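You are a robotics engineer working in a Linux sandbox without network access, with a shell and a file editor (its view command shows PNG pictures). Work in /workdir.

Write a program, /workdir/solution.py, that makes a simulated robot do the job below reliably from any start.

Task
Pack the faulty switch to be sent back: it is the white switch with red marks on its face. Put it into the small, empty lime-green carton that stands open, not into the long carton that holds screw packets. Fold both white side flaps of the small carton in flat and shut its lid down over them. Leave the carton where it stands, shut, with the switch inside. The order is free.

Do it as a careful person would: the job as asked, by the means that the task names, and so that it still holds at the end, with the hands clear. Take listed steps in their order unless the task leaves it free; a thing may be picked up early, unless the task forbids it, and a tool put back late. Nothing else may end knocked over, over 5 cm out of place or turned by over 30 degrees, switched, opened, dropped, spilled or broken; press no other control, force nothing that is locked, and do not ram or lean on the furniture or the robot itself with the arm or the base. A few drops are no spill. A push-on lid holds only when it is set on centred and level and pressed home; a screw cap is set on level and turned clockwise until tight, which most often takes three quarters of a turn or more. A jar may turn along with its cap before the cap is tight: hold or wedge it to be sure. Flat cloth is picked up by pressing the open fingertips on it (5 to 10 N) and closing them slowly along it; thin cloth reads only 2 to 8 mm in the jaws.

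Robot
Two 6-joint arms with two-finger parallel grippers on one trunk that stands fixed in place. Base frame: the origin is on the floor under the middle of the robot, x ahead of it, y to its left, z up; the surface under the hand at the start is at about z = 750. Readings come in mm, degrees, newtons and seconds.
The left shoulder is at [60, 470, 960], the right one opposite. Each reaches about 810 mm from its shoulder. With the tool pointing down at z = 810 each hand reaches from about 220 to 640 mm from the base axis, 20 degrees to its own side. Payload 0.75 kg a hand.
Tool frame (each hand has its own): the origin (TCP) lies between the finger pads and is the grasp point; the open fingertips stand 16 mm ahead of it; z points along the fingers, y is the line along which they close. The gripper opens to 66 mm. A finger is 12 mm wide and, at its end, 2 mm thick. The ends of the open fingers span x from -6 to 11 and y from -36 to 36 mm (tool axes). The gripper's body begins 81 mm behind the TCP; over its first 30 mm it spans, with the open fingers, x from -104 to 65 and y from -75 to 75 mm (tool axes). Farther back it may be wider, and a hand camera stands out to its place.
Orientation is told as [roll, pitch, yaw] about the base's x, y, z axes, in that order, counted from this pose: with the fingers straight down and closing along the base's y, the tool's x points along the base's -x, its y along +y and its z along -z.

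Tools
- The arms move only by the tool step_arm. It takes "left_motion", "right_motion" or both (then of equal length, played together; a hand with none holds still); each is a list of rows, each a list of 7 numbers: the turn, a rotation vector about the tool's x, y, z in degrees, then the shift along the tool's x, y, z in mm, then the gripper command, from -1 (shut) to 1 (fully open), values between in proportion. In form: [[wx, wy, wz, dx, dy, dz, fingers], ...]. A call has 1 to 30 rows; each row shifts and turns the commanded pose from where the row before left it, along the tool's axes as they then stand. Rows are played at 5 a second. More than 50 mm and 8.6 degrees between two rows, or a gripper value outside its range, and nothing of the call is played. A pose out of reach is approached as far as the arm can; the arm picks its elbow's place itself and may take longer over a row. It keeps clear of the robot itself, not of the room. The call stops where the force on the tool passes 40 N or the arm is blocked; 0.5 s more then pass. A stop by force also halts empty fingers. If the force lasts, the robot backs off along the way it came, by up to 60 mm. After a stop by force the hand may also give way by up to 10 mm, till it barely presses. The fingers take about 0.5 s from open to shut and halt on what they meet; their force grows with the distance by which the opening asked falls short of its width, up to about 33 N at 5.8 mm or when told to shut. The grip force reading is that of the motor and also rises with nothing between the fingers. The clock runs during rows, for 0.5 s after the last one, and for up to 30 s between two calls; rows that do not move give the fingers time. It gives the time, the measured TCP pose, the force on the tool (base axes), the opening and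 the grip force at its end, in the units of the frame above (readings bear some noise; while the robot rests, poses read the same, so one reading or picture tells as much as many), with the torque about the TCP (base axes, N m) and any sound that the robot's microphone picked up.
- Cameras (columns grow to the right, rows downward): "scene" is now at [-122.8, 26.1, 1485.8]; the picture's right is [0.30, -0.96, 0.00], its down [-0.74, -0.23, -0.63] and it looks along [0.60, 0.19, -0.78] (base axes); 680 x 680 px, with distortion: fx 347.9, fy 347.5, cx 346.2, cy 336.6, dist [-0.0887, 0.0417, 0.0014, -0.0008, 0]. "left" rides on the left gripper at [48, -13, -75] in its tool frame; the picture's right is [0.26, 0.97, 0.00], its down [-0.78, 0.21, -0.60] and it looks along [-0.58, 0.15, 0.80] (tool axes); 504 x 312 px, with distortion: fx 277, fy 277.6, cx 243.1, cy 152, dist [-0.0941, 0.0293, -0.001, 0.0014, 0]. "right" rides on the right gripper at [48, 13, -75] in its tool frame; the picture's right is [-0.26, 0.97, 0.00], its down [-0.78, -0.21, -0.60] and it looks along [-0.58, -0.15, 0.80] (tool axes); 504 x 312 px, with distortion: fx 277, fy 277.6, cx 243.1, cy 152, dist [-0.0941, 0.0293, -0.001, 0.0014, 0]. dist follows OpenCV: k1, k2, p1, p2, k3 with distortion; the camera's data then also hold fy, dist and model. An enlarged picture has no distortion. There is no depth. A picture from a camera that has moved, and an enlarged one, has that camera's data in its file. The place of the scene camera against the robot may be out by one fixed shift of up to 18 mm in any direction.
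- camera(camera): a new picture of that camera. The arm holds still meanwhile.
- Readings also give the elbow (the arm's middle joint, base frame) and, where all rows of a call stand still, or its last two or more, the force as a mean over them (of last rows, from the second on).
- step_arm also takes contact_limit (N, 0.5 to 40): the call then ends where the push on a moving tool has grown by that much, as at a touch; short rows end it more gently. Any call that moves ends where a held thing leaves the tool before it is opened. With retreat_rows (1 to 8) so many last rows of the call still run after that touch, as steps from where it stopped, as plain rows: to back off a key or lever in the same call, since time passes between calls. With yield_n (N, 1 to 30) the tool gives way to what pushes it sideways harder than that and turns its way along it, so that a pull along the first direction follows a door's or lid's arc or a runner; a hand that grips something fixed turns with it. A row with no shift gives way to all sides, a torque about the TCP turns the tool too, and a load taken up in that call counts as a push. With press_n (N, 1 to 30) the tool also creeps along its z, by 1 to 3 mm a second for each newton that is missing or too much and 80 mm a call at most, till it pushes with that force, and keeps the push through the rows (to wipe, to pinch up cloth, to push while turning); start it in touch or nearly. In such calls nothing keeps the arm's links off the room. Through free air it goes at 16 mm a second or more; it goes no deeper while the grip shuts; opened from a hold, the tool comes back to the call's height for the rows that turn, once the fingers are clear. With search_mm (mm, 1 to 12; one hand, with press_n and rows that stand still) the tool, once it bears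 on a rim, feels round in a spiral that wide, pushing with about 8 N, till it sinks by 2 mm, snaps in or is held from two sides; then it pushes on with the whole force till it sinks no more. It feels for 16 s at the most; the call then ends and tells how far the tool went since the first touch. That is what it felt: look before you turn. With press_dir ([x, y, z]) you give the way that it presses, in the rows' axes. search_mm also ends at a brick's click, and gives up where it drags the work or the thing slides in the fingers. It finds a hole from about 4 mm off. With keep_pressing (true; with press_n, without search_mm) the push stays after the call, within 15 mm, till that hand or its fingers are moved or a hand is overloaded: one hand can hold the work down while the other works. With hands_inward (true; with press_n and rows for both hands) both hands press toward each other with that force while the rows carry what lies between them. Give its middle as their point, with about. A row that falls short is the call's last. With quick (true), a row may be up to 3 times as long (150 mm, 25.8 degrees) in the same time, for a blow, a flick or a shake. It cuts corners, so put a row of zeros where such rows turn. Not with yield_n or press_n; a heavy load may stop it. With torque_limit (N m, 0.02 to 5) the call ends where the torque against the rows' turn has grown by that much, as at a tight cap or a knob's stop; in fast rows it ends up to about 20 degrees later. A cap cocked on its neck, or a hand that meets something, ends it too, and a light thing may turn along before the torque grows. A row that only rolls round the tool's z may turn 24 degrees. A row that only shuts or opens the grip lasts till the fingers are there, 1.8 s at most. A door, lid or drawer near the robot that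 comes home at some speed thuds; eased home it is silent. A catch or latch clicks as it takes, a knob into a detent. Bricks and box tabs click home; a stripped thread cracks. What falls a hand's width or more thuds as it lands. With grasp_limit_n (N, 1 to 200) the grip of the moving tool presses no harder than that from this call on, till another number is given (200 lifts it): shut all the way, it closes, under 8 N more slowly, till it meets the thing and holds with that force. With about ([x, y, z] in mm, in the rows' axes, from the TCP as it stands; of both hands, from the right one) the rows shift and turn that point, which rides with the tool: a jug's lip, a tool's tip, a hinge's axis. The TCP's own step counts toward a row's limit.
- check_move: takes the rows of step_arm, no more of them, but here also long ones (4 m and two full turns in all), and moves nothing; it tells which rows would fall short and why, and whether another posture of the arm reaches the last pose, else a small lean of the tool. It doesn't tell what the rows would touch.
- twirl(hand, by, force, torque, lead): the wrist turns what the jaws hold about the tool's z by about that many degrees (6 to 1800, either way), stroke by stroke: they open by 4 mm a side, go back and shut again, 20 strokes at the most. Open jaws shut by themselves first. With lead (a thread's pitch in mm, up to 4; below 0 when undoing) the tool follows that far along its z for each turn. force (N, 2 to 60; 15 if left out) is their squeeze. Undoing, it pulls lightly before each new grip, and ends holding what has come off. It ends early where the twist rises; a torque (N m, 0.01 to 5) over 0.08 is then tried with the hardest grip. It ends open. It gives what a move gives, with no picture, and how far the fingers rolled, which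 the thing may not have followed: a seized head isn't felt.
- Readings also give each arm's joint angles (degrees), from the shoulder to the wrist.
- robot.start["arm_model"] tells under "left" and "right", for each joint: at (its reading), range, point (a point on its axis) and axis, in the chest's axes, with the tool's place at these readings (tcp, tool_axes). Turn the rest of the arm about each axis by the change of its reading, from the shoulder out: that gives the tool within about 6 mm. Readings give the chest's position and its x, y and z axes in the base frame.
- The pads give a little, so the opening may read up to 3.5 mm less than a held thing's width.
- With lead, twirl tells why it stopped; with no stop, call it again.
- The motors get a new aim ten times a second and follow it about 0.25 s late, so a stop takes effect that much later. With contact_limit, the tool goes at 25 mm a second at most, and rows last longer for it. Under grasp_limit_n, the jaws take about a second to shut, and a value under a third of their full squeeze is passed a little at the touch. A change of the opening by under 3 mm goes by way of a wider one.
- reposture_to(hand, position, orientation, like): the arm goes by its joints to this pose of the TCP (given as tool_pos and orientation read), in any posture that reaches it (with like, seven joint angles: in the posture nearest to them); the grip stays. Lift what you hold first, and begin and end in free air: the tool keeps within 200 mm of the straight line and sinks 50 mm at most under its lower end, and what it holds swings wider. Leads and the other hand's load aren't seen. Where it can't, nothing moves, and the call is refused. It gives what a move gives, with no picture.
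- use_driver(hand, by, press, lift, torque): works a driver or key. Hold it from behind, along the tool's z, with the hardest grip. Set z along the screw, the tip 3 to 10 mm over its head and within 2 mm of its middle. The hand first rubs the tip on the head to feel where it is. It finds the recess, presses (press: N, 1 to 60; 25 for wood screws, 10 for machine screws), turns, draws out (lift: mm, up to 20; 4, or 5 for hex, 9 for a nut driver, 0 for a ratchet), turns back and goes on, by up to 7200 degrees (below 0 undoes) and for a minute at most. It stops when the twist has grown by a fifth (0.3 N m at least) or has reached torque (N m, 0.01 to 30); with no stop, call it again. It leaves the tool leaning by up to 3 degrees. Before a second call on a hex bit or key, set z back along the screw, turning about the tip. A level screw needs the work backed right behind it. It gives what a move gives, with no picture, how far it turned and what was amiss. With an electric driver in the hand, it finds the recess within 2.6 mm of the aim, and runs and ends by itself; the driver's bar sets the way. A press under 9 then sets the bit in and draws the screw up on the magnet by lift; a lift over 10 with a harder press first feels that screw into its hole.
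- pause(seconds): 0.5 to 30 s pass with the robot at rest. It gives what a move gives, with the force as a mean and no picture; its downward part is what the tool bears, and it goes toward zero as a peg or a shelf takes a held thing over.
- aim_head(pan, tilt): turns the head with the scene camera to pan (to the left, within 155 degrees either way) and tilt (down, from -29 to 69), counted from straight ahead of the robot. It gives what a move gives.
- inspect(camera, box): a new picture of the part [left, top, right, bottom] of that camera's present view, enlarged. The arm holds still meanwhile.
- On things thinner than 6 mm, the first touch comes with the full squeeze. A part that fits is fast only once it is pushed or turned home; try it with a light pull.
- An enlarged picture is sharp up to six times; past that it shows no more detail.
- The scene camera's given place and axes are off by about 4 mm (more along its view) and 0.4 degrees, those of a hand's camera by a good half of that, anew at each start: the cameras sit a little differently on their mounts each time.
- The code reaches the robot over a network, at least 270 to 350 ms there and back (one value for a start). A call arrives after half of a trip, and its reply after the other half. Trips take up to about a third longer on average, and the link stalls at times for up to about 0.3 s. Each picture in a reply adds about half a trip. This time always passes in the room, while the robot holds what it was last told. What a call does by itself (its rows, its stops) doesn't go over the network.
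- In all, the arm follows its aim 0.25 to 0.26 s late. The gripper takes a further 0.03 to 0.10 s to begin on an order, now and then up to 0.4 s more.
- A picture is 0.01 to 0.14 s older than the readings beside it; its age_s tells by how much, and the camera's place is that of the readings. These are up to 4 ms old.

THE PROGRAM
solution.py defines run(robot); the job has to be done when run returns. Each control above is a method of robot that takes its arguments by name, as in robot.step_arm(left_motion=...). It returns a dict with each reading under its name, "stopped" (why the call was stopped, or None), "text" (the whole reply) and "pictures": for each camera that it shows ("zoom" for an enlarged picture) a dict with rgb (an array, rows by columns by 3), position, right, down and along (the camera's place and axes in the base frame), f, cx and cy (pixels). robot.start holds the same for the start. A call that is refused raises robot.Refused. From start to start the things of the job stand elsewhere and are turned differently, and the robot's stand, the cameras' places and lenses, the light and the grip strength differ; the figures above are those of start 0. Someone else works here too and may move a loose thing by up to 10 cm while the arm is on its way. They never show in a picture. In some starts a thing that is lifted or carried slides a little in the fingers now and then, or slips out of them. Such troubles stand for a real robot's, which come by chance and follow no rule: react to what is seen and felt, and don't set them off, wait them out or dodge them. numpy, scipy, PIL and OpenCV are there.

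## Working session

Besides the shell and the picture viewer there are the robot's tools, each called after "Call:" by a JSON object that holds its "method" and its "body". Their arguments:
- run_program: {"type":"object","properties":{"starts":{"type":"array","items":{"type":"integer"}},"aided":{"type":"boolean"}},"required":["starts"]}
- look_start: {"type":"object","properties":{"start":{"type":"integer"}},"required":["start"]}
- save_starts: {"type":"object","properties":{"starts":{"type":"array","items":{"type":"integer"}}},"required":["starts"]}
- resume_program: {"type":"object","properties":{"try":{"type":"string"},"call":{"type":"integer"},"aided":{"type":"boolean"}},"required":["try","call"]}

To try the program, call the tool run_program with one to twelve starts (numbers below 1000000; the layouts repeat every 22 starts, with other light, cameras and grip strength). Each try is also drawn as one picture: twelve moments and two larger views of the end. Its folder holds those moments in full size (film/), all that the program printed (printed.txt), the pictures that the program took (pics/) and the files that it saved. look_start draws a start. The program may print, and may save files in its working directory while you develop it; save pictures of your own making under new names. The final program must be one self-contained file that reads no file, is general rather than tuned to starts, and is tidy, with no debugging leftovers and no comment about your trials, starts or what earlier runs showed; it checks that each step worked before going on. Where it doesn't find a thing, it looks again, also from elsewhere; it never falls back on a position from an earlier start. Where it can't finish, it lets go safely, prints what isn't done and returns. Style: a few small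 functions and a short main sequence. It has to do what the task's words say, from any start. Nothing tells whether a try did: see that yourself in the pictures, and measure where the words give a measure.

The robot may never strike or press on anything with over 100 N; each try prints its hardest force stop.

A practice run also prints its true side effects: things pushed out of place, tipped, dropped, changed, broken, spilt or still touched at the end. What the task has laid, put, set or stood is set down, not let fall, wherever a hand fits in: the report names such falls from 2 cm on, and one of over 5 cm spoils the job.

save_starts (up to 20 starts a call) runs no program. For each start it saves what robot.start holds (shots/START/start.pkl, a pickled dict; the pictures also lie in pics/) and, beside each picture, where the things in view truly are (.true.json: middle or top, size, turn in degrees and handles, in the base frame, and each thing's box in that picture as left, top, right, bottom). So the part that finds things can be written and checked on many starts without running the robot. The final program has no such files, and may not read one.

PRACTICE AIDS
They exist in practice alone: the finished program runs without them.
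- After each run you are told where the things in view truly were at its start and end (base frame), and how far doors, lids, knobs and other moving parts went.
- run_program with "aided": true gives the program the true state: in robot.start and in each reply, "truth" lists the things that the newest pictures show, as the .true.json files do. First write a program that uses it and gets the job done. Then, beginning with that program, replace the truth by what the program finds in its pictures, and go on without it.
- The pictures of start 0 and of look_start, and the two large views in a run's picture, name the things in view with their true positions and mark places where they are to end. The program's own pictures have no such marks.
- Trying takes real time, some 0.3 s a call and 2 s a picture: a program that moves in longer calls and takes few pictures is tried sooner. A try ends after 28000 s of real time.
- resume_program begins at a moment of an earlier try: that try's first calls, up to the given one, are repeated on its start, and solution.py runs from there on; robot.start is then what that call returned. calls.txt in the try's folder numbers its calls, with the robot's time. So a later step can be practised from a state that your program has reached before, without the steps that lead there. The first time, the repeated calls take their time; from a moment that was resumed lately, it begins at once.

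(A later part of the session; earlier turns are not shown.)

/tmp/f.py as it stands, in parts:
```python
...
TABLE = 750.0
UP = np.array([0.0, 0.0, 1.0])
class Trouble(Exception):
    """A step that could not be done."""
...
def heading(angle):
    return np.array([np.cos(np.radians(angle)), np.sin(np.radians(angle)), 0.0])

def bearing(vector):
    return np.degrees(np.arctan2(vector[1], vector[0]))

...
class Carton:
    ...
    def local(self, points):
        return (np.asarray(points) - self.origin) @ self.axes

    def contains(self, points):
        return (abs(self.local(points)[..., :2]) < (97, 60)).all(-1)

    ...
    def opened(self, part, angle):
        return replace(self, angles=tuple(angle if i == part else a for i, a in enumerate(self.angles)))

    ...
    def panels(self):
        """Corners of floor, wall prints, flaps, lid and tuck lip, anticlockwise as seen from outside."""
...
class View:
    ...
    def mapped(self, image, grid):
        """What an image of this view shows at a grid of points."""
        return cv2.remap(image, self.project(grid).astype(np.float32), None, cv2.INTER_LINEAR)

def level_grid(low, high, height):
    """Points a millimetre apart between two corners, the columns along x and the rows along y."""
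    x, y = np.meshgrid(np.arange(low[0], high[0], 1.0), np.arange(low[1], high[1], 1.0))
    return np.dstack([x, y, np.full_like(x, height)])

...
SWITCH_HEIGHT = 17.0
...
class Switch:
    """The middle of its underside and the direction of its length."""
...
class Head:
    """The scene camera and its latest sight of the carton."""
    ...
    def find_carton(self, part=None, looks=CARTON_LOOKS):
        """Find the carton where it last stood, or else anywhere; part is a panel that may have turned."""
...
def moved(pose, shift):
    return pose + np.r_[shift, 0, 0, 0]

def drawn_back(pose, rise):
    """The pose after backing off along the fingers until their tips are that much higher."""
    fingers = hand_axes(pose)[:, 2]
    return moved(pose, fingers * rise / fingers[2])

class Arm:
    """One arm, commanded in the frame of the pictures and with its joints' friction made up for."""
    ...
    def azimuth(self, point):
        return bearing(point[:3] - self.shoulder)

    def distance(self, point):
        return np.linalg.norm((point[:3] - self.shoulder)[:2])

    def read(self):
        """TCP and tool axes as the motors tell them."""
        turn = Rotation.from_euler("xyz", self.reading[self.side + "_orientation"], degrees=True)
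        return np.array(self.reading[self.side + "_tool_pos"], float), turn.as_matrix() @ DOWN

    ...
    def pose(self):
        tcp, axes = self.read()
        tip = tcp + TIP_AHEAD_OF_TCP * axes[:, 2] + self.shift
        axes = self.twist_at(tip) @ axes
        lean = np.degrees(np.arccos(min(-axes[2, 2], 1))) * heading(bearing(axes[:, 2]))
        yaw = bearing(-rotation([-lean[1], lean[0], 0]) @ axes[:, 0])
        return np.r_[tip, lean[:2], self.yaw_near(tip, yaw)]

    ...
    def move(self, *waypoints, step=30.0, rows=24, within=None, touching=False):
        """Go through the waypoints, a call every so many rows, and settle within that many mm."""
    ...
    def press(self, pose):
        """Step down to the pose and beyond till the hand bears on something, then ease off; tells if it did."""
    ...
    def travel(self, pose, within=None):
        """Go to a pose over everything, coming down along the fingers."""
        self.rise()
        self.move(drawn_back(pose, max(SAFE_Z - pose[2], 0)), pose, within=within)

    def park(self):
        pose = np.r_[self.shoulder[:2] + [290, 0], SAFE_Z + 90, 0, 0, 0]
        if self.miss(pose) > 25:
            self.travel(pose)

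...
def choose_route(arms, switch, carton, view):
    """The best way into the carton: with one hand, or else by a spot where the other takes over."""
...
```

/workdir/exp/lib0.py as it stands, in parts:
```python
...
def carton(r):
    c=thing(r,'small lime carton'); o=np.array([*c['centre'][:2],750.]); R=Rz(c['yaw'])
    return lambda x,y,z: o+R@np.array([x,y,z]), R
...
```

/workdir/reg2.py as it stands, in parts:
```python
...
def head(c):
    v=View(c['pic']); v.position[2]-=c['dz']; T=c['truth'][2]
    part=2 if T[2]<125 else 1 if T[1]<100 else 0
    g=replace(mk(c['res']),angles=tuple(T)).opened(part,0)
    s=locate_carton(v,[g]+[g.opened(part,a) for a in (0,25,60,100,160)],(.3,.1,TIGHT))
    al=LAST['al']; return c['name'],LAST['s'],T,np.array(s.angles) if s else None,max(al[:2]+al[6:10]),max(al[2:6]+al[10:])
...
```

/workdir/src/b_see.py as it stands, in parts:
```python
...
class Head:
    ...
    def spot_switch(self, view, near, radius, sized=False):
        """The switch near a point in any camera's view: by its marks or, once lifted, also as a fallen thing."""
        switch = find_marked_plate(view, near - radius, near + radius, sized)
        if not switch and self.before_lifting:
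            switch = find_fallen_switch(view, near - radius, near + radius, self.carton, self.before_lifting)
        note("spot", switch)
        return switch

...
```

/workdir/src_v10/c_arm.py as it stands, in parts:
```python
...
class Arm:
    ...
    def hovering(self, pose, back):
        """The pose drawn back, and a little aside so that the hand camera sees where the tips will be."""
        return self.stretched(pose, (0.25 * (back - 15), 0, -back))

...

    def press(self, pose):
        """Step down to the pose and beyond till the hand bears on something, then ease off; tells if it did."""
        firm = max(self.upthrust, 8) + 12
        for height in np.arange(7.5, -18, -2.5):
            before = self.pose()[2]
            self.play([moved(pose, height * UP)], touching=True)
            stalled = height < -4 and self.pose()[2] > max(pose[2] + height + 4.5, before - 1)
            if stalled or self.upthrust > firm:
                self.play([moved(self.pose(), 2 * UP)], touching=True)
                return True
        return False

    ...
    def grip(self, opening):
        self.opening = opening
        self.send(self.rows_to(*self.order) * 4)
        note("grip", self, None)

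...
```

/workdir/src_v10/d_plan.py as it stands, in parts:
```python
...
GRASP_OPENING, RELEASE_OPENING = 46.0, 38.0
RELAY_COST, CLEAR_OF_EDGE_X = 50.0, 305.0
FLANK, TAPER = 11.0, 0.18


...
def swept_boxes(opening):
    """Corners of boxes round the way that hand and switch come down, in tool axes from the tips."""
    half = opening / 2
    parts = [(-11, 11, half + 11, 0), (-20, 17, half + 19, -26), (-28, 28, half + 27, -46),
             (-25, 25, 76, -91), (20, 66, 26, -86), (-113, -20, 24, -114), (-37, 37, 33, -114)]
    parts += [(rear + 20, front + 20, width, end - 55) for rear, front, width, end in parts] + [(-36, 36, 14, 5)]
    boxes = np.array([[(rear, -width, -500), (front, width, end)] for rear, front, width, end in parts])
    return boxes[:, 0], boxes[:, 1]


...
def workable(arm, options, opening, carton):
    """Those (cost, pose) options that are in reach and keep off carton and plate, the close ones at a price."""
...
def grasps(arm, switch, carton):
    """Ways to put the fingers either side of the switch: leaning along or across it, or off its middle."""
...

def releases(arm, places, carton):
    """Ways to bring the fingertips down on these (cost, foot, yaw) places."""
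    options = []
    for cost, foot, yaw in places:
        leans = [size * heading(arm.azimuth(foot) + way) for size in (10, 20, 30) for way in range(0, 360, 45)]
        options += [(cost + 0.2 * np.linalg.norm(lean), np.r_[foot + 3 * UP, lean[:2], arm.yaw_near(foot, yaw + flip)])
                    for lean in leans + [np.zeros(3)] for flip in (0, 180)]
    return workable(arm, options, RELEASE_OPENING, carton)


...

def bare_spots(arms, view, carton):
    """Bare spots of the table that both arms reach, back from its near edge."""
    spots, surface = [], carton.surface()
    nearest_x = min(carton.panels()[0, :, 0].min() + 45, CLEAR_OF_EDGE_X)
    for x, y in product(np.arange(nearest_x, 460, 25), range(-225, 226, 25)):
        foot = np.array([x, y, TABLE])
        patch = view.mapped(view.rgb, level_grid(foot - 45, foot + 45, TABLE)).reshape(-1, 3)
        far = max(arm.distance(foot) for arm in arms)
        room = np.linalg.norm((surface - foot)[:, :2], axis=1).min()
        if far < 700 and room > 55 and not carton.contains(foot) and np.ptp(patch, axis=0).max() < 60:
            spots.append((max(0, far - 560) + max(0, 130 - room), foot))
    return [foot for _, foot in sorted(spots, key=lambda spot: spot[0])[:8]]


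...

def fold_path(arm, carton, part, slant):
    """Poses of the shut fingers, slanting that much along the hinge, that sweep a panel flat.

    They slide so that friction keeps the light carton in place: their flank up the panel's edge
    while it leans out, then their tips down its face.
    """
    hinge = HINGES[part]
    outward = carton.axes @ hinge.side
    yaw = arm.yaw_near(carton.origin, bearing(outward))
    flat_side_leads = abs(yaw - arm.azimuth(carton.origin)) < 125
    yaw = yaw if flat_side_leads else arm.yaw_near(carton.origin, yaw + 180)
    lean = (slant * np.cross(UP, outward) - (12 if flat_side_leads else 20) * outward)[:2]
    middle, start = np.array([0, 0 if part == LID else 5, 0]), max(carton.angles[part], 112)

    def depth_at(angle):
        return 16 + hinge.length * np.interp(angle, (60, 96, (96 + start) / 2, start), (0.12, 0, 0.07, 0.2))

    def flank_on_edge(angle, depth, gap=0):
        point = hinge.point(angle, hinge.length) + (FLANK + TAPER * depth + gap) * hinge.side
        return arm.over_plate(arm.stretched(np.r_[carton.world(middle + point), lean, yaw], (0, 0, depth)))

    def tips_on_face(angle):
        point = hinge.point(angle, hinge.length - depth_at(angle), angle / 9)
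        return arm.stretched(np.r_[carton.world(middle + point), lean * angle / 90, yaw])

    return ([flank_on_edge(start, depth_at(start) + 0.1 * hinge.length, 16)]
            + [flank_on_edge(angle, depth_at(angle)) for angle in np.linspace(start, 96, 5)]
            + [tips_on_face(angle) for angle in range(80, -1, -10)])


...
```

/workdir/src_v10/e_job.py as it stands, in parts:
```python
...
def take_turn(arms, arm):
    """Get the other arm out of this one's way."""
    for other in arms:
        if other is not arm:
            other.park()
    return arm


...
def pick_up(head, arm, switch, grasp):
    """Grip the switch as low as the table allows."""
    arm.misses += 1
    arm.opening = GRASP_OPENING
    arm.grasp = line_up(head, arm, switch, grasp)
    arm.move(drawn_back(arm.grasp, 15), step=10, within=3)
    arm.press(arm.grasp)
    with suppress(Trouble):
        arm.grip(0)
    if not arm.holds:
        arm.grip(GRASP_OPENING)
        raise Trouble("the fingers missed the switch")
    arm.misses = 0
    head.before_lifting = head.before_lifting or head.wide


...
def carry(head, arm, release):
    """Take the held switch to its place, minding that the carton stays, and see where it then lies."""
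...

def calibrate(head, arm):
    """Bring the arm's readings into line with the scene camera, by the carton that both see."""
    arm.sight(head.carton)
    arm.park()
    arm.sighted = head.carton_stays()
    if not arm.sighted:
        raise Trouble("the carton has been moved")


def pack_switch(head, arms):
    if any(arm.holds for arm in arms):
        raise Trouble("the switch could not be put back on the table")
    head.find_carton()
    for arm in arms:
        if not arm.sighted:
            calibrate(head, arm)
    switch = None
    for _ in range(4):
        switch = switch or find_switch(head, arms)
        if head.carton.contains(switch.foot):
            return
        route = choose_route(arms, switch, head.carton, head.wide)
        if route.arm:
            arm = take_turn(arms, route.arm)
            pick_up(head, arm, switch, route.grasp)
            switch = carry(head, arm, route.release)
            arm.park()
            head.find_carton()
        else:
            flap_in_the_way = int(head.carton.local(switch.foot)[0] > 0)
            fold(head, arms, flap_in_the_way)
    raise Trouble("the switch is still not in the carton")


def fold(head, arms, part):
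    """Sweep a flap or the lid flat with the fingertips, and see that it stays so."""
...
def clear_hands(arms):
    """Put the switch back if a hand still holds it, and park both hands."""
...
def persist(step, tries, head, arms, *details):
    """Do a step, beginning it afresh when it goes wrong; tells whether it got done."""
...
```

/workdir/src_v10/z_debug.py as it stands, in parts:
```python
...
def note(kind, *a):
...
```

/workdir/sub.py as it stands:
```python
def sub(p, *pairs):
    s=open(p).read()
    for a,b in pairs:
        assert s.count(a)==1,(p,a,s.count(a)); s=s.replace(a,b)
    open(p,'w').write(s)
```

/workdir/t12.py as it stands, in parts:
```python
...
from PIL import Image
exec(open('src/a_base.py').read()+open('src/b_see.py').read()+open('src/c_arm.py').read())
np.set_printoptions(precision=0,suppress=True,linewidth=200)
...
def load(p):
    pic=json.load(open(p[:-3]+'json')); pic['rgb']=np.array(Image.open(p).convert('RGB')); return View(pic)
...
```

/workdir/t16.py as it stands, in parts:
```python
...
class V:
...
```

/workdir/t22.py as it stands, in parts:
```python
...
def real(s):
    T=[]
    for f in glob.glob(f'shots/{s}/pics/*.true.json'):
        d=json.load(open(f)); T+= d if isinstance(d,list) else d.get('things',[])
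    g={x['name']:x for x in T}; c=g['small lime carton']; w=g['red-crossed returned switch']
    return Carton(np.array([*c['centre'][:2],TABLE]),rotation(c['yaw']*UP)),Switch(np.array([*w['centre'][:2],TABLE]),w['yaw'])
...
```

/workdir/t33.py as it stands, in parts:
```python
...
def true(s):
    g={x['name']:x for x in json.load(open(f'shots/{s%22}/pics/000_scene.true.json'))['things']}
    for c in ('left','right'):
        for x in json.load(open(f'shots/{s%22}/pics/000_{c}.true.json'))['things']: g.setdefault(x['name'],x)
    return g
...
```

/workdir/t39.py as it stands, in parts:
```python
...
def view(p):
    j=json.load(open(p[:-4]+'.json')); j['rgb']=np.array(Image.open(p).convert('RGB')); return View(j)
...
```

View /workdir/runs/028_start148122/film.png

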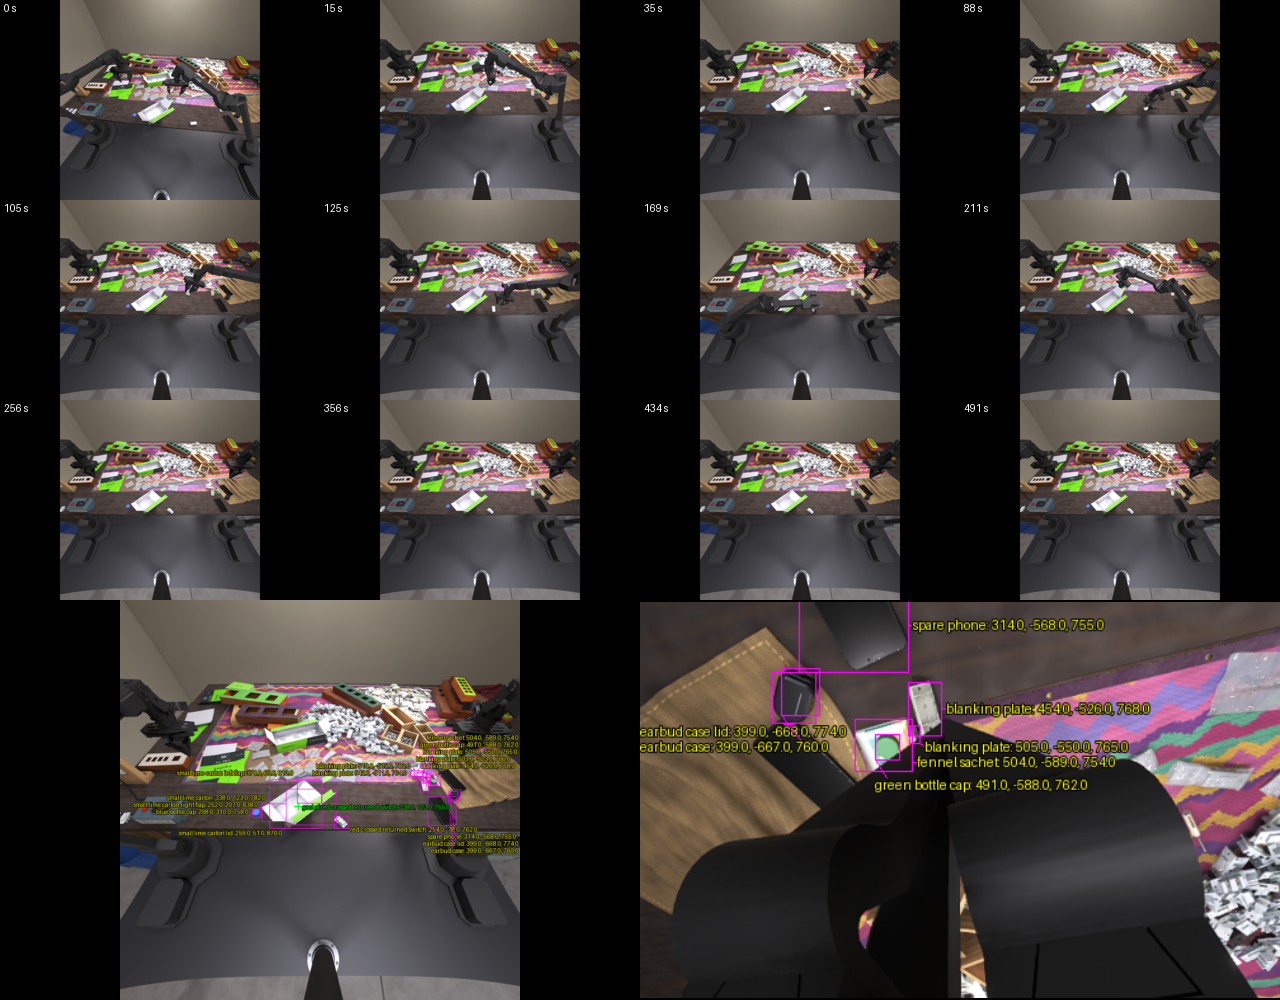

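```bash
cd /workdir && cat > t40.py <<'EOF'
import sys
sys.argv[1:]=['[]']
from t22 import *
for n in range(22):
    c,s=real(n); print(n,c.origin[:2],round(bearing(c.axes[:,0])),'lid side',round(bearing(c.axes[:,1])),s.foot[:2],round(s.yaw),'minx',round(c.panels()[0,:,0].min()))
T=[]
for f in glob.glob('shots/18/pics/*.true.json'):
    d=json.load(open(f)); T+= d if isinstance(d,list) else d.get('things',[])
for x in {x['name']:x for x in T}.values(): print({k:v for k,v in x.items() if k!='box'})
EOF
python3 t40.py; cat runs/028_start148122/calls.txt | awk 'NR>30 && NR<110' | cut -c1-110
```

```text
0 [394. 218.] 76 lid side 166 [292. -86.] 73 minx 310
1 [375.  59.] -76 lid side 14 [ 438. -184.] -64 minx 291
2 [ 360. -111.] -75 lid side 15 [ 254. -483.] -30 minx 274
3 [363.  37.] 15 lid side 105 [ 371. -246.] -106 minx 250
4 [389. -19.] -35 lid side 55 [ 357. -210.] 174 minx 272
5 [320. -58.] 107 lid side -163 [ 306. -291.] 66 minx 231
6 [284. 105.] -101 lid side -11 [420. -26.] 83 minx 204
7 [331. -34.] 32 lid side 122 [ 401. -210.] -37 minx 213
8 [368. 114.] 115 lid side -155 [ 399. -169.] -154 minx 270
9 [411. 244.] -165 lid side -75 [383.  56.] 83 minx 298
10 [360.  81.] -3 lid side 87 [ 436. -199.] -95 minx 257
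11 [ 308. -158.] -88 lid side 2 [ 359. -444.] -168 minx 243
12 [370. -39.] 12 lid side 102 [ 372. -448.] 172 minx 259
13 [ 437. -191.] 67 lid side 157 [ 455. -357.] 29 minx 341
14 [355. 253.] -39 lid side 51 [ 447. -154.] -169 minx 238
15 [322.  18.] 64 lid side 154 [ 387. -189.] -110 minx 222
16 [300. 152.] -86 lid side 4 [349. -99.] -120 minx 231
17 [308. -44.] -83 lid side 7 [ 333. -470.] 74 minx 234
18 [338. 123.] 133 lid side -137 [ 273. -228.] 103 minx 224
19 [ 358. -120.] 33 lid side 123 [ 481. -346.] -141 minx 240
20 [340.  50.] 112 lid side -158 [ 377. -164.] 77 minx 245
21 [307. -93.] 70 lid side 160 [ 297. -282.] -72 minx 215
{'name': 'red-crossed returned switch', 'centre': [273.0, -228.0, 758.0], 'size': [58.0, 27.0, 17.0], 'yaw': 103.0, 'tilt': 0, 'foot_top_z': [750.0, 767.0]}
{'name': 'small lime carton', 'centre': [338.0, 123.0, 782.0], 'size': [200.0, 125.0, 65.0], 'yaw': 133.0, 'tilt': 0, 'foot_top_z': [750.0, 815.0]}
{'name': 'small lime carton left flap', 'centre': [414.0, 30.0, 838.0], 'handles': [[426.0, 9.0, 866.0]], 'moves': 'turns', 'axis': [0.74, 0.68, 0.0], 'pivot': [405.0, 50.0, 813.0], 'now': 130.0, 'shut_open': [0.0, 175.0]}
{'name': 'small lime carton right flap', 'centre': [252.0, 207.0, 838.0], 'handles': [[232.0, 220.0, 866.0]], 'moves': 'turns', 'axis': [-0.74, -0.68, 0.0], 'pivot': [271.0, 196.0, 813.0], 'now': 130.0, 'shut_open': [0.0, 175.0]}
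{'name': 'small lime carton lid', 'centre': [260.0, 51.0, 870.0], 'handles': [[233.0, 26.0, 911.0]], 'moves': 'turns', 'axis': [0.68, -0.74, 0.0], 'pivot': [292.0, 81.0, 816.0], 'now': 130.2, 'shut_open': [0.0, 170.0]}
{'name': 'blue bottle cap', 'centre': [298.0, 310.0, 758.0], 'size': [35.0, 34.0, 16.0], 'yaw': -90.0, 'tilt': 0, 'foot_top_z': [750.0, 766.0]}
{'name': 'green card scrap', 'centre': [510.0, -16.0, 753.0], 'corners': [[539.0, -32.0, 752.0], [504.0, 16.0, 754.0], [481.0, 0.0, 753.0], [516.0, -49.0, 753.0]], 'top_z': 755.0, 'own_corners': [[481.0, 0.0, 753.0], [516.0, -49.0, 753.0], [539.0, -32.0, 752.0], [504.0, 16.0, 754.0]], 'lies_open': 1.0}
{'name': 'piano switch rocker', 'centre': [659.0, -16.0, 771.0], 'handles': [[665.0, -21.0, 773.0]], 'moves': 'turns', 'axis': [0.57, 0.82, 0.0], 'pivot': [659.0, -16.0, 769.0], 'now': 0.0, 'shut_open': [0.0, 10.0]}
{'name': 'clear wrapper', 'centre': [583.0, 360.0, 757.0], 'corners': [[638.0, 345.0, 762.0], [585.0, 415.0, 758.0], [529.0, 375.0, 755.0], [583.0, 305.0, 755.0]], 'top_z': 762.0, 'own_corners': [[529.0, 375.0, 755.0], [583.0, 305.0, 755.0], [638.0, 345.0, 762.0], [585.0, 415.0, 758.0]], 'lies_open': 1.0}
{'name': 'wrapped piano switch', 'centre': [659.0, -16.0, 761.0], 'size': [58.0, 27.0, 17.0], 'yaw': -35.0, 'tilt': 0, 'foot_top_z': [752.0, 770.0]}
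{'name': 'small brown card', 'centre': [635.0, 350.0, 753.0], 'corners': [[788.0, 255.0, 752.0], [781.0, 455.0, 752.0], [482.0, 446.0, 752.0], [488.0, 246.0, 753.0]], 'top_z': 755.0, 'own_corners': [[488.0, 246.0, 753.0], [788.0, 255.0, 752.0], [781.0, 455.0, 752.0], [482.0, 446.0, 752.0]], 'lies_open': 1.0}
31 88.8 s step_arm
32 89.8 s step_arm
33 90.9 s step_arm
34 92.0 s step_arm
35 93.0 s step_arm
36 94.1 s step_arm
37 95.2 s step_arm
38 96.2 s step_arm
39 98.1 s step_arm
40 101.1 s step_arm
41 104.6 s step_arm
42 105.0 s inspect
43 107.8 s step_arm
44 110.0 s step_arm
45 111.1 s step_arm
46 112.1 s step_arm
47 113.3 s step_arm
48 114.3 s step_arm
49 115.5 s step_arm
50 116.5 s step_arm
51 117.6 s step_arm
52 118.7 s step_arm
53 119.7 s step_arm
54 121.9 s step_arm
55 124.6 s step_arm
56 126.8 s step_arm
57 127.2 s camera
58 129.7 s step_arm
59 132.9 s step_arm
60 133.3 s inspect
61 160.0 s step_arm
62 161.3 s step_arm
63 161.6 s camera
64 163.2 s step_arm
65 164.5 s step_arm
66 164.8 s camera
67 166.7 s step_arm
68 167.7 s step_arm
69 168.9 s step_arm
70 170.0 s step_arm
71 171.1 s step_arm
72 172.1 s step_arm
73 173.2 s step_arm
74 174.2 s step_arm
75 176.1 s step_arm
76 178.9 s step_arm
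77 180.8 s step_arm
78 185.9 s step_arm
79 186.3 s inspect
80 187.1 s inspect
81 187.9 s inspect
82 198.4 s inspect
83 205.7 s step_arm
84 206.0 s inspect
85 208.6 s step_arm
86 210.6 s step_arm
87 212.4 s step_arm
88 214.3 s step_arm
89 216.1 s step_arm
90 218.0 s step_arm
91 219.4 s step_arm
92 220.5 s step_arm
93 221.5 s step_arm
94 222.6 s step_arm
95 223.6 s step_arm
96 224.7 s step_arm
97 225.7 s step_arm
98 226.8 s step_arm
99 228.0 s step_arm
100 230.6 s step_arm
101 235.3 s step_arm
102 235.7 s inspect
103 246.7 s inspect
104 255.7 s inspect
105 271.7 s inspect
106 274.7 s inspect
107 275.8 s inspect
108 276.7 s inspect
109 284.8 s inspect
```

```bash
cd /workdir && python3 - <<'EOF'
from sub import sub
sub('src/d_plan.py',
("RELAY_COST, CLEAR_OF_EDGE_X = 50.0, 305.0\n", "RELAY_COST, CLEAR_OF_EDGE_X = 50.0, 305.0\nDRAG_LENGTH = 90.0\n"),
("""    parts += [(rear + 20, front + 20, width, end - 55) for rear, front, width, end in parts] + [(-36, 36, 14, 5)]
""","""    parts += [(rear + 20, front + 20, width, end - 55) for rear, front, width, end in parts]
    parts += [(-36, 36, 14, 5)] if opening else []
"""),
('''def releases(arm, places, carton):
    """Ways to bring the fingertips down on these (cost, foot, yaw) places."""
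    options = []
    for cost, foot, yaw in places:
        leans = [size * heading(arm.azimuth(foot) + way) for size in (10, 20, 30) for way in range(0, 360, 45)]
''','''def releases(arm, places, carton, opening=RELEASE_OPENING, sizes=(10, 20, 30)):
    """Ways to bring the fingertips down on these (cost, foot, yaw) places, upright or with leans of these sizes."""
    options = []
    for cost, foot, yaw in places:
        leans = [size * heading(arm.azimuth(foot) + way) for size in sizes for way in range(0, 360, 45)]
'''),
("    return workable(arm, options, RELEASE_OPENING, carton)\n","    return workable(arm, options, opening, carton)\n"),
('''def bare_spots(arms, view, carton):
    """Bare spots of the table that both arms reach, back from its near edge."""
    spots, surface = [], carton.surface()
    nearest_x = min(carton.panels()[0, :, 0].min() + 45, CLEAR_OF_EDGE_X)
    for x, y in product(np.arange(nearest_x, 460, 25), range(-225, 226, 25)):
        foot = np.array([x, y, TABLE])
        patch = view.mapped(view.rgb, level_grid(foot - 45, foot + 45, TABLE)).reshape(-1, 3)
        far = max(arm.distance(foot) for arm in arms)
        room = np.linalg.norm((surface - foot)[:, :2], axis=1).min()
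        if far < 700 and room > 55 and not carton.contains(foot) and np.ptp(patch, axis=0).max() < 60:
            spots.append((max(0, far - 560) + max(0, 130 - room), foot))
''','''def room_at(foot, carton):
    return np.linalg.norm((carton.surface() - foot)[:, :2], axis=1).min()


def is_bare(foot, carton, view):
    patch = view.mapped(view.rgb, level_grid(foot - 45, foot + 45, TABLE)).reshape(-1, 3)
    return np.ptp(patch, axis=0).max() < 60 and not carton.contains(foot)


def bare_spots(arms, view, carton):
    """Bare spots of the table that both arms reach, back from its near edge."""
    spots = []
    nearest_x = min(carton.panels()[0, :, 0].min() + 45, CLEAR_OF_EDGE_X)
    for x, y in product(np.arange(nearest_x, 460, 25), range(-225, 226, 25)):
        foot = np.array([x, y, TABLE])
        far = max(arm.distance(foot) for arm in arms)
        if far < 700 and is_bare(foot, carton, view) and (room := room_at(foot, carton)) > 55:
            spots.append((max(0, far - 560) + max(0, 130 - room), foot))
'''),
('''def fold_path(arm''','''def choose_drag(arms, switch, carton, view):
    """The arm, and its first and last pose, whose shut fingertips best draw the switch into the open, or None."""
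    def cramp(foot):
        return max(0, 130 - room_at(foot, carton)) + max(0, CLEAR_OF_EDGE_X - foot[0])

    ways = []
    for arm, way in product(arms, map(heading, range(0, 360, 20))):
        goal, top = switch.foot + DRAG_LENGTH * way, switch.foot + 6 * way + SWITCH_HEIGHT * UP
        if (goal[0] > min(switch.foot[0], CLEAR_OF_EDGE_X) and cramp(goal) < cramp(switch.foot) - 10
                and is_bare(goal, carton, view)):
            options = releases(arm, [(0, top, yaw) for yaw in range(0, 180, 30)], carton, 0, (15, 30, 45))
            for step in [DRAG_LENGTH / 3 * way] * 3:
                options = workable(arm, [(cost, moved(pose, step)) for cost, pose in options], 0, carton)
            ways += [(cost + cramp(goal), arm, moved(last, -DRAG_LENGTH * way), last) for cost, last in options]
    return min(ways, key=lambda way: way[0])[1:] if ways else None


def fold_path(arm'''))
EOF
cat > t41.py <<'EOF'
import sys
N=int(sys.argv[1]); sys.argv[1:]=['[]']
from t22 import *
def one(seed):
    r=np.random.default_rng(seed); n=seed%22; c,s0=real(n); arms=[Arm(R,x) for x in ('right','left')]
    while True:
        f=np.r_[c.origin[:2]+r.uniform(-260,260,2),TABLE]; y=r.uniform(0,180); s=Switch(f,y)
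        P=c.local([f+a*heading(y)+b*heading(y+90) for a in np.linspace(-29,29,5) for b in (-13,13)])
        if 235<f[0]<490 and f[1]<c.origin[1]+60 and not (abs(P[:,:2])<(101,63)).all(1).any() and room_at(f,c)<110: break
    G=[grasps(a,s,c) for a in arms]
    if any(G): return seed,n,'grasp'
    t=time.time(); d=choose_drag(arms,s,c,V()); t=time.time()-t
    c2=c.opened(int(c.local(f)[0]>0),0); F=any(grasps(a,s,c2) for a in arms)
    after=d and any(grasps(a,Switch(np.r_[d[2][:2],TABLE],y),c) for a in arms)
    return seed,n,'drag' if d else 'NONE',f[:2],c.local(f)[:2],'fold',F,'after',after,d and (d[0].side,d[1][3:],(d[2]-d[1])[:2]),round(t), (not d) and bool(choose_drag(arms,s,c2,V()))
with Pool() as P: X=P.map(one,range(N))
from collections import Counter
print(Counter((x[2],)+((x[6],x[8],x[-1]) if len(x)>3 else ()) for x in X))
for x in X:
    if x[2]=='NONE' or (x[2]=='drag' and not x[8]): print(*x)
print(max(x[-2] for x in X if len(x)>3))
EOF
time python3 t41.py 220
```

```text
Counter({('grasp',): 166, ('drag', False, True, False): 23, ('NONE', False, None, False): 19, ('drag', True, True, False): 7, ('drag', False, False, False): 3, ('NONE', False, None, True): 2})
9 9 NONE [269. 180.] [154.  25.] fold False after None None 2 True
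28 6 drag [432.  16.] [ 59. 162.] fold False after False ('right', array([-6., 45., 90.]), array([ 85., -31.])) 2 False
33 11 NONE [ 441. -136.] [-18. 134.] fold False after None None 2 False
61 17 NONE [417. -78.] [ 47. 104.] fold False after None None 3 False
77 11 NONE [ 457. -131.] [-21. 150.] fold False after None None 3 False
82 16 drag [455.  60.] [102. 148.] fold False after False ('right', array([-6., 45., 60.]), array([ 69., -58.])) 4 False
83 17 NONE [409. -96.] [64. 94.] fold False after None None 2 False
96 8 NONE [243. 120.] [ 58. 111.] fold False after None None 2 False
97 9 NONE [487. 180.] [-57.  82.] fold False after None None 1 False
99 11 NONE [ 413. -183.] [ 28. 104.] fold False after None None 2 False
102 14 NONE [481. 291.] [ 74. 109.] fold False after None None 4 False
104 16 NONE [422. 107.] [ 54. 119.] fold False after None None 4 False
105 17 NONE [403. -11.] [-21.  98.] fold False after None None 2 False
127 17 NONE [408. -60.] [28. 97.] fold False after None None 3 False
146 14 NONE [433. 148.] [126. -32.] fold False after None None 4 True
149 17 NONE [432. -66.] [ 37. 120.] fold False after None None 3 False
154 0 NONE [249. 169.] [-83. 129.] fold False after None None 2 False
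165 11 NONE [ 404. -136.] [-19.  97.] fold False after None None 2 False
194 18 NONE [235.  22.] [ -4. 144.] fold False after None None 3 False
195 19 NONE [254. -65.] [-57. 103.] fold False after None None 2 False
199 1 NONE [465. 115.] [-32. 101.] fold False after None None 1 False
200 2 drag [257. -91.] [-46. -94.] fold False after False ('right', array([  7.,  13., 180.]), array([ 16., -89.])) 1 False
204 6 NONE [421.  68.] [ 11. 142.] fold False after None None 3 False
211 13 NONE [ 296. -188.] [-52. 131.] fold False after None None 1 False
9
real	4m1.698s
user	7m29.035s
sys	0m0.184s
```

```bash
cd /workdir && python3 - <<'EOF'
from sub import sub
sub('src/e_job.py',
('''    arm.misses = 0
    head.before_lifting = head.before_lifting or head.wide
''','''    arm.misses = 0
'''),
('''def calibrate(head, arm):''','''def make_room(head, arms, switch):
    """Get at a switch that no hand can take where it lies: draw it into the open, or fold in the flap beside it."""
    way = choose_drag(arms, switch, head.carton, head.wide)
    note("drag", way and (way[0].side, *way[1:]))
    if not way:
        fold(head, arms, int(head.carton.local(switch.foot)[0] > 0))
        return
    arm, first, last = way
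    take_turn(arms, arm).opening = 0
    arm.travel(drawn_back(first, 15), within=3)
    if not arm.press(first):
        raise Trouble("the fingertips missed the switch")
    bearing_down = (arm.pose()[2] - first[2] - 8) * UP
    arm.move(moved(first, bearing_down), moved(last, bearing_down), step=8, touching=True)
    arm.park()


def calibrate(head, arm):'''),
('''        route = choose_route(arms, switch, head.carton, head.wide)
        if route.arm:
            arm = take_turn(arms, route.arm)
            pick_up(head, arm, switch, route.grasp)
            switch = carry(head, arm, route.release)
            arm.park()
            head.find_carton()
        else:
            flap_in_the_way = int(head.carton.local(switch.foot)[0] > 0)
            fold(head, arms, flap_in_the_way)
''','''        head.untouched = head.untouched or head.wide
        route = choose_route(arms, switch, head.carton, head.wide)
        if route.arm:
            arm = take_turn(arms, route.arm)
            pick_up(head, arm, switch, route.grasp)
            switch = carry(head, arm, route.release)
            arm.park()
        else:
            make_room(head, arms, switch)
            switch = None
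        head.find_carton()
'''))
EOF
grep -n "before_lifting" src/*.py
```

```text
src/b_see.py:299:        self.wide = self.before_lifting = None
src/b_see.py:362:        if not switch and self.before_lifting:
src/b_see.py:363:            switch = find_fallen_switch(view, near - radius, near + radius, self.carton, self.before_lifting)
```

```bash
cd /workdir && python3 - <<'EOF'
from sub import sub
sub('src/e_job.py',
('''    arm.misses = 0
''','''    arm.misses = 0
    head.before_handling = head.before_handling or head.wide
'''),
('''        head.untouched = head.untouched or head.wide
''',''),
('''    bearing_down = (arm''','''    head.before_handling = head.before_handling or head.wide
    bearing_down = (arm'''))
EOF
sed -i 's/before_lifting/before_handling/g; s/by its marks or, once lifted, also/by its marks or, once handled, also/' src/b_see.py && ./build.sh && echo ok
```

```text
ok
```

Call:
{"method": "run_program", "body": {"starts": [148122]}}

```text
start 148122: the program ran to its end; ended at 365 s after 174 calls; force stops 0; side effects: none; picture: runs/030_start148122/film.png
truly, at the start (base frame, mm): red-crossed returned switch middle [273.0, -228.0, 758.0], turned 103.0 degrees; small lime carton middle [338.0, 123.0, 782.0], turned 133.0 degrees; small lime carton left flap middle [414.0, 30.0, 838.0], turned to 130.0 degrees (shut 0.0, open 175.0); small lime carton right flap middle [252.0, 207.0, 838.0], turned to 130.0 degrees (shut 0.0, open 175.0); small lime carton lid middle [260.0, 51.0, 870.0], turned to 130.2 degrees (shut 0.0, open 170.0); green card scrap middle [510.0, -16.0, 753.0], its own corners [[481.0, 0.0, 753.0], [516.0, -49.0, 753.0], [539.0, -32.0, 752.0], [504.0, 16.0, 754.0]], 100% lying open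; piano switch rocker middle [273.0, -228.0, 769.0], turned to 0.0 degrees (shut 0.0, open 10.0); blue bottle cap middle [298.0, 310.0, 758.0], turned -90.0 degrees; clear wrapper middle [534.0, -125.0, 754.0], its own corners [[563.0, -182.0, 752.0], [580.0, -83.0, 752.0], [510.0, -67.0, 755.0], [485.0, -164.0, 752.0]], 98% lying open; clear wrapper middle [549.0, 264.0, 756.0], its own corners [[491.0, 238.0, 756.0], [597.0, 223.0, 753.0], [607.0, 289.0, 760.0], [502.0, 307.0, 753.0]], 100% lying open; clear wrapper middle [583.0, 360.0, 757.0], its own corners [[529.0, 375.0, 755.0], [583.0, 305.0, 755.0], [638.0, 345.0, 762.0], [585.0, 415.0, 758.0]], 100% lying open; clear wrapper middle [598.0, 61.0, 755.0], its own corners [[552.0, 36.0, 752.0], [626.0, 18.0, 764.0], [645.0, 82.0, 752.0], [567.0, 105.0, 754.0]], 95% lying open; clear wrapper middle [554.0, 166.0, 755.0], its own corners [[495.0, 186.0, 753.0], [565.0, 104.0, 753.0], [614.0, 150.0, 755.0], [546.0, 227.0, 757.0]], 98% lying open; piano switch rocker middle [659.0, -16.0, 771.0], turned to 0.0 degrees (shut 0.0, open 10.0); wrapped piano switch middle [659.0, -16.0, 761.0], turned -35.0 degrees; small brown card middle [635.0, 350.0, 753.0], its own corners [[488.0, 246.0, 753.0], [788.0, 255.0, 752.0], [781.0, 455.0, 752.0], [482.0, 446.0, 752.0]], 100% lying open
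truly, at the end (base frame, mm): red-crossed returned switch middle [365.0, 141.0, 760.0], turned 43.0 degrees; small lime carton middle [340.0, 123.0, 782.0], turned 133.0 degrees; small lime carton left flap middle [380.0, 70.0, 813.0], turned to 0.0 degrees (shut 0.0, open 175.0); small lime carton right flap middle [289.0, 168.0, 813.0], turned to 0.0 degrees (shut 0.0, open 175.0); small lime carton lid middle [345.0, 128.0, 815.0], turned to -0.0 degrees (shut 0.0, open 170.0); blanking plate middle [454.0, -526.0, 768.0], turned 180.0 degrees; spare phone middle [314.0, -568.0, 755.0], turned -82.0 degrees; blanking plate middle [518.0, -515.0, 782.0], turned -97.0 degrees; blanking plate middle [503.0, -523.0, 766.0], turned 37.0 degrees; blanking plate middle [505.0, -550.0, 765.0], turned -180.0 degrees; blue bottle cap middle [298.0, 310.0, 758.0], turned -90.0 degrees; green bottle cap middle [491.0, -588.0, 762.0], turned -90.0 degrees; earbud case lid middle [399.0, -668.0, 774.0], turned to -0.0 degrees (shut 0.0, open 100.0); blanking plate middle [542.0, -511.0, 764.0], turned -97.0 degrees; earbud case middle [399.0, -667.0, 760.0], turned -42.0 degrees; fennel sachet middle [504.0, -589.0, 754.0], its own corners [[464.0, -554.0, 754.0], [464.0, -624.0, 754.0], [545.0, -624.0, 754.0], [545.0, -554.0, 754.0]], 100% lying open
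truly, parts that move: small lime carton left flap turns from 0 (shut) to 175 (open) degrees: 130 at the start, -0 to 130.1 on the way, 0 at the end; small lime carton right flap turns from 0 (shut) to 175 (open) degrees: 130 at the start, -0 to 130.2 on the way, 0 at the end; small lime carton lid turns from 0 (shut) to 170 (open) degrees: 130.2 at the start, -0 to 130.8 on the way, -0 at the end; piano switch rocker turns from 0 (shut) to 10 (open) degrees: 0 at the start, 0 to 0 on the way, 0 at the end; piano switch rocker turns from 0 (shut) to 10 (open) degrees: 0 at the start, 0 to 0 on the way, 0 at the end; earbud case lid turns from 0 (shut) to 100 (open) degrees: -0 at the start, -0 to -0 on the way, -0 at the end; piano switch rocker turns from 0 (shut) to 10 (open) degrees: 0 at the start, 0 to 0 on the way, 0 at the end; piano switch rocker turns from 0 (shut) to 10 (open) degrees: 0 at the start, 0 to 0 on the way, 0 at the end
Done: the switch is in the carton, with the flaps folded in and the lid shut.
```

```bash
cd /workdir && grep -v "^play\|^fit" runs/030_start148122/log.txt | cut -c1-200; grep "^play l" runs/030_start148122/log.txt | sed -n 8,26p | cut -c1-150
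```

```text
sight right [-1.8  4.8  1.5] [ 1.3 -0.1  2.9]
sight right [-4.8  4.1 -0.4] [ 0.8 -0.6  2.7]
sight right [-16.9  16.7  -0.7] [ 0.  -0.1  2.1]
sight left [-13.    0.6   2.3] [-0.3 -1.2  0.4]
sight left [-12.5   1.6  -0.5] [ 0.6 -1.4  0.5]
sight left [-8.8  3.5  5.8] [ 0.7 -0.7  0.2]
spot [ 267.9 -226.2  750. ] -76.8
spot [ 267.7 -226.4  750. ] -76.8
routes (np.float64(173.3), 'right', array([ 267., -226.,  754.,   -5.,    4.,  -77.]), array([ 266., -100.,  757.,   -5.,   19.,    0.]))
spot [ 269.6 -225.6  750.2] -76.2
spot [ 269.7 -224.9  750. ] -76.0
grip r 105.1 pick_up<pack_switch [ 269 -224  750   -5    4  -76] err  Fz -0.7 gap 23.9   
grip r 129.6 set_down<carry [267 -95 756  -6  20   0] err  Fz 1.3 gap 37.4   
grip r 134.6 set_down<carry [ 254 -132  848   -6   19    0] err  Fz -1.6 gap 65.9   
spot [ 263.8 -101.5  750. ] -0.9
routes (np.float64(103.5), 'left', array([ 279., -103.,  754.,   20.,   -4.,   -1.]), array([ 335.,  126.,  759.,   -8.,   -6., -137.])) (np.float64(208.4), 'right', array([ 265., -100.,  754.,    5.,
spot [270.4 -98.  757.3] 178.8
spot [269.8 -98.7 756.6] -1.1
grip l 186.0 pick_up<pack_switch [285 -98 762  20  -4  -1] err  Fz 3.4 gap 25.7   
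grip l 211.5 set_down<carry [ 334  127  759   -8   -6 -137] err  Fz 0.9 gap 37.8   
grip l 216.9 set_down<carry [ 363  150  852   -8   -6 -137] err  Fz 2.4 gap 65.8   
fallen 58
spot None
fallen 0
blob [ 591.  -253.5] 7.7781744 7.7781744 1.0 70
spot None
spot [361.4 143.1 750. ] -137.4
spot [361.3 142.9 750. ] -137.4
play l 173.1 line_up<pick_up [ 266 -105  810   21   -6   -2] err [ 2.5 -9.   9.3] Fz 3.8 gap 46.0   
play l 174.3 line_up<pick_up [263 -96 798  20  -4  -1] err [-0.2 -0.3 -2.6] Fz -1.3 gap 46.0   
play l 176.3 pick_up<pack_switch [282 -98 777  20  -4  -1] err [2.3 0.4 1.4] Fz 4.1 gap 46.0   
play l 177.4 press<pick_up [286 -99 768  20  -4  -1] err [ 0.7  0.5 -0.3] Fz 4.6 gap 46.0   
play l 178.5 press<pick_up [287 -99 767  20  -4  -1] err [1.4 0.5 1.1] Fz 3.7 gap 46.0   
play l 179.6 press<pick_up [286 -97 760  20  -4  -1] err [ 0.3  3.1 -2.8] Fz 4.9 gap 46.0   
play l 180.8 press<pick_up [285 -96 761  20  -3  -1] err [-0.3  3.7  0.2] Fz 2.8 gap 46.0   
play l 182.0 press<pick_up [ 286 -102  761   20   -5   -1] err [ 0.4 -1.9  2.4] Fz 7.2 gap 46.3   
play l 183.1 press<pick_up [ 286 -102  761   20   -5   -2] err [ 0.2 -2.3  5. ] Fz 8.4 gap 45.8   
play l 184.2 press<pick_up [285 -99 762  20  -4  -1] err [-0.4  3.5 -0.7] Fz 3.1 gap 46.0   
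play l 189.3 rise<travel [207 -79 956  20  -2  -2] err [ -1.3   3.6 -14.5] Fz -7.8 gap 25.7   
play l 194.4 travel<carry [ 361  148  976   -8   -7 -138] err [-3.1 -1.   5.6] Fz -6.2 gap 25.7   
play l 197.7 travel<set_down [ 346  139  847   -8   -6 -137] err [-0.7  3.2 -2. ] Fz 5.9 gap 25.7   
play l 198.9 travel<set_down [ 347  135  849   -8   -6 -137] err [ 0.1 -1.5 -0.1] Fz 2.9 gap 25.7   
play l 201.2 set_down<carry [ 338  129  774   -8   -6 -137] err [ 1.2  1.6 -0. ] Fz 6.2 gap 25.7   
play l 202.3 press<set_down [ 335  127  767   -8   -6 -137] err [0.4 1.1 0.3] Fz 5.1 gap 25.7   
play l 203.5 press<set_down [ 335  126  766   -8   -6 -137] err [ 0.6 -0.4  1.4] Fz 6.0 gap 25.7   
play l 204.5 press<set_down [ 335  126  762   -8   -6 -137] err [ 0.5 -0.1  0.7] Fz 6.1 gap 25.7   
play l 205.6 press<set_down [ 334  128  759   -8   -6 -137] err [-0.1  1.3 -0.2] Fz 6.5 gap 25.7   
```

```bash
cd /workdir && cat > t42.py <<'EOF'
import glob,re,numpy as np
rows=[]
for f in sorted(glob.glob('runs/02[2-6]_*/log.txt')+glob.glob('runs/03*/log.txt')):
    L=open(f).read().split('\n'); spot=None; P=[]
    for l in L:
        n=lambda s:[float(x) for x in re.findall(r'-?\d+\.?\d*',s)]
        if l.startswith('spot ['): spot=n(l)
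        if l.startswith('play') and 'press<pick_up' in l: P.append(n(l.split('[')[1].split(']')[0])+n(l.split('Fz')[1])[:1])
        if l.startswith('grip') and 'pick_up' in l:
            p=n(l.split('[')[1].split(']')[0]); gap=n(l.split('gap')[1])[0]; h=np.radians(p[5])
            al=p[3]*np.cos(h)+p[4]*np.sin(h); ac=-p[3]*np.sin(h)+p[4]*np.cos(h)
            off=(p[0]-spot[0])*np.cos(h)+(p[1]-spot[1])*np.sin(h)
            rows.append((gap,f[5:-8],l[5],'along %.0f across %.0f off %.0f  z-foot: low %.0f grip %.0f  F %.0f n %d'%(al,ac,off,min(q[2] for q in P)-spot[2],p[2]-spot[2],max(q[6] for q in P),len(P)))); P=[]
for r in sorted(rows): print(*r)
EOF
python3 t42.py
```

```text
23.4 022_start91 r along -0 across 1 off -1  z-foot: low -2 grip -2  F 20 n 10
23.5 022_start95 r along 0 across 0 off -0  z-foot: low 1 grip 1  F 21 n 9
23.5 023_start102 l along -0 across 0 off -1  z-foot: low 2 grip 2  F 14 n 8
23.5 023_start96 r along -0 across -1 off -1  z-foot: low -1 grip 0  F 14 n 9
23.5 026_start140 r along 0 across 0 off -1  z-foot: low -0 grip -0  F 22 n 9
23.6 022_start89 r along -6 across -1 off -3  z-foot: low 2 grip 3  F 17 n 8
23.6 023_start99 r along -1 across 0 off -3  z-foot: low -0 grip -0  F 26 n 9
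23.6 025_start118 r along 0 across 0 off -2  z-foot: low -1 grip -1  F 17 n 9
23.6 026_start124 l along -0 across 0 off -2  z-foot: low 2 grip 2  F 13 n 8
23.6 026_start124 r along -1 across 0 off -2  z-foot: low 0 grip 1  F 18 n 9
23.7 023_start102 r along 0 across 0 off -2  z-foot: low 2 grip 4  F 14 n 8
23.7 024_start103 r along -0 across 1 off -2  z-foot: low 3 grip 3  F 15 n 8
23.7 024_start107 r along -6 across 1 off -3  z-foot: low -1 grip -1  F 15 n 9
23.7 025_start113 r along 0 across 0 off -1  z-foot: low -6 grip -5  F 21 n 11
23.7 025_start117 r along 0 across 0 off -2  z-foot: low -2 grip -2  F 16 n 9
23.8 023_start100 r along -1 across -0 off -4  z-foot: low 1 grip 2  F 22 n 8
23.8 023_start98 r along 5 across 1 off 2  z-foot: low 0 grip 1  F 16 n 9
23.9 026_start120 r along 5 across 1 off 0  z-foot: low 2 grip 2  F 17 n 8
23.9 030_start148122 r along -5 across -4 off -1  z-foot: low 0 grip 0  F 28 n 8
24.0 024_start105 r along 0 across 0 off 3  z-foot: low 1 grip 2  F 29 n 8
24.0 025_start128 r along -0 across 4 off -0  z-foot: low 3 grip 4  F 21 n 7
24.1 024_start106 r along 0 across -0 off 3  z-foot: low -3 grip -1  F 29 n 10
24.3 022_start92 r along 10 across 1 off 1  z-foot: low 2 grip 2  F 18 n 8
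24.3 024_start104 l along 10 across -0 off 1  z-foot: low 1 grip 1  F 16 n 9
24.3 024_start104 r along 10 across 1 off 1  z-foot: low 1 grip 2  F 20 n 8
24.5 023_start101 r along 15 across -0 off -8  z-foot: low 4 grip 4  F 14 n 7
24.5 026_start123 r along 15 across -0 off -10  z-foot: low 3 grip 3  F 25 n 8
24.8 026_start150 r along -0 across 8 off -1  z-foot: low 2 grip 3  F 18 n 8
25.0 022_start93 r along -10 across -0 off -1  z-foot: low 0 grip 2  F 30 n 8
25.1 024_start108 r along -19 across -0 off -2  z-foot: low 3 grip 3  F 22 n 8
25.4 026_start126 l along 5 across 12 off -11  z-foot: low 6 grip 7  F 14 n 7
25.5 025_start128 l along 11 across -14 off 3  z-foot: low 7 grip 11  F 12 n 7
25.7 026_start140 l along 25 across 12 off 19  z-foot: low 8 grip 8  F 14 n 7
25.7 030_start148122 l along 20 across -4 off 15  z-foot: low 3 grip 5  F 8 n 7
25.8 022_start94 r along 14 across 12 off -9  z-foot: low 6 grip 7  F 12 n 7
25.8 023_start96 l along 31 across -4 off 6  z-foot: low 10 grip 10  F 15 n 7
25.8 023_start97 l along -25 across -0 off -6  z-foot: low 4 grip 4  F 13 n 7
25.8 024_start109 r along 20 across -1 off 4  z-foot: low -6 grip -2  F 25 n 11
25.9 022_start88 l along -5 across -0 off -5  z-foot: low 2 grip 7  F 5 n 8
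25.9 022_start90 r along -5 across 1 off -0  z-foot: low 3 grip 9  F 20 n 6
25.9 026_start150 l along 15 across -13 off 3  z-foot: low 5 grip 5  F 14 n 8
26.1 024_start106 l along 31 across -1 off 7  z-foot: low 9 grip 9  F 15 n 7
```

```bash
cd /workdir && python3 - <<'EOF'
from sub import sub
sub('src/c_arm.py',
('''    def press(self, pose):
        """Step down to the pose and beyond till the hand bears on something, then ease off; tells if it did."""''',
'''    def press(self, pose, ease=2.0):
        """Step down to the pose and beyond till the hand bears on something; tells if it did.

        The hand is then aimed ease above that touch: below zero, it keeps bearing down lightly.
        """'''),
("moved(self.pose(), 2 * UP)","moved(self.pose(), ease * UP)"))
sub('src/e_job.py',("    arm.press(arm.grasp)\n","    arm.press(arm.grasp, ease=-2)\n"),
("    if not arm.press(first):\n","    if not arm.press(first, ease=-2):\n"))
EOF
cat > exp/hem.py <<'EOF'


_carry = carry
_H = {}


def carry(head, arm, release):
    """Practice: the first time, let the switch fall where no grasp is possible."""
    if _H:
        return _carry(head, arm, release)
    _H["done"] = True
    c, arms = head.carton, [arm, Arm(arm.robot, "left" if arm.side == "right" else "right")]
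    r = np.random.default_rng(int(abs(arm.robot.start["left_tool_pos"][0]) * 10))
    for _ in range(3000):
        f, y = np.r_[c.origin[:2] + r.uniform(-240, 240, 2), TABLE], r.uniform(0, 180)
        P = c.local([f + a * heading(y) + b * heading(y + 90) for a in (-35, 0, 35) for b in (-20, 20)])
        if not (245 < f[0] < 450) or (abs(P[:, :2]) < (101, 63)).all(1).any() or room_at(f, c) > 70 or f[1] > c.origin[1]:
            continue
        opts = releases(arm, [(0, f + 25 * UP, y)], c)
        if opts and not any(grasps(a, Switch(f, y), c) for a in arms):
            pose = min(opts, key=lambda o: o[0])[1]
            note("HEM", f, y, pose)
            arm.travel(pose, within=3)
            arm.grip(RELEASE_OPENING)
            arm.move(arm.hovering(pose, 95), step=12)
            raise Trouble("practice drop")
    raise Trouble("no hemmed place")


def run(robot):
    arms = [Arm(robot, side) for side in ("right", "left")]
    clear_hands(arms)
    head = Head(robot)
    print(persist(pack_switch, 4, head, arms))
EOF
./build.sh exp/hem.py && echo ok
```

```text
ok
```

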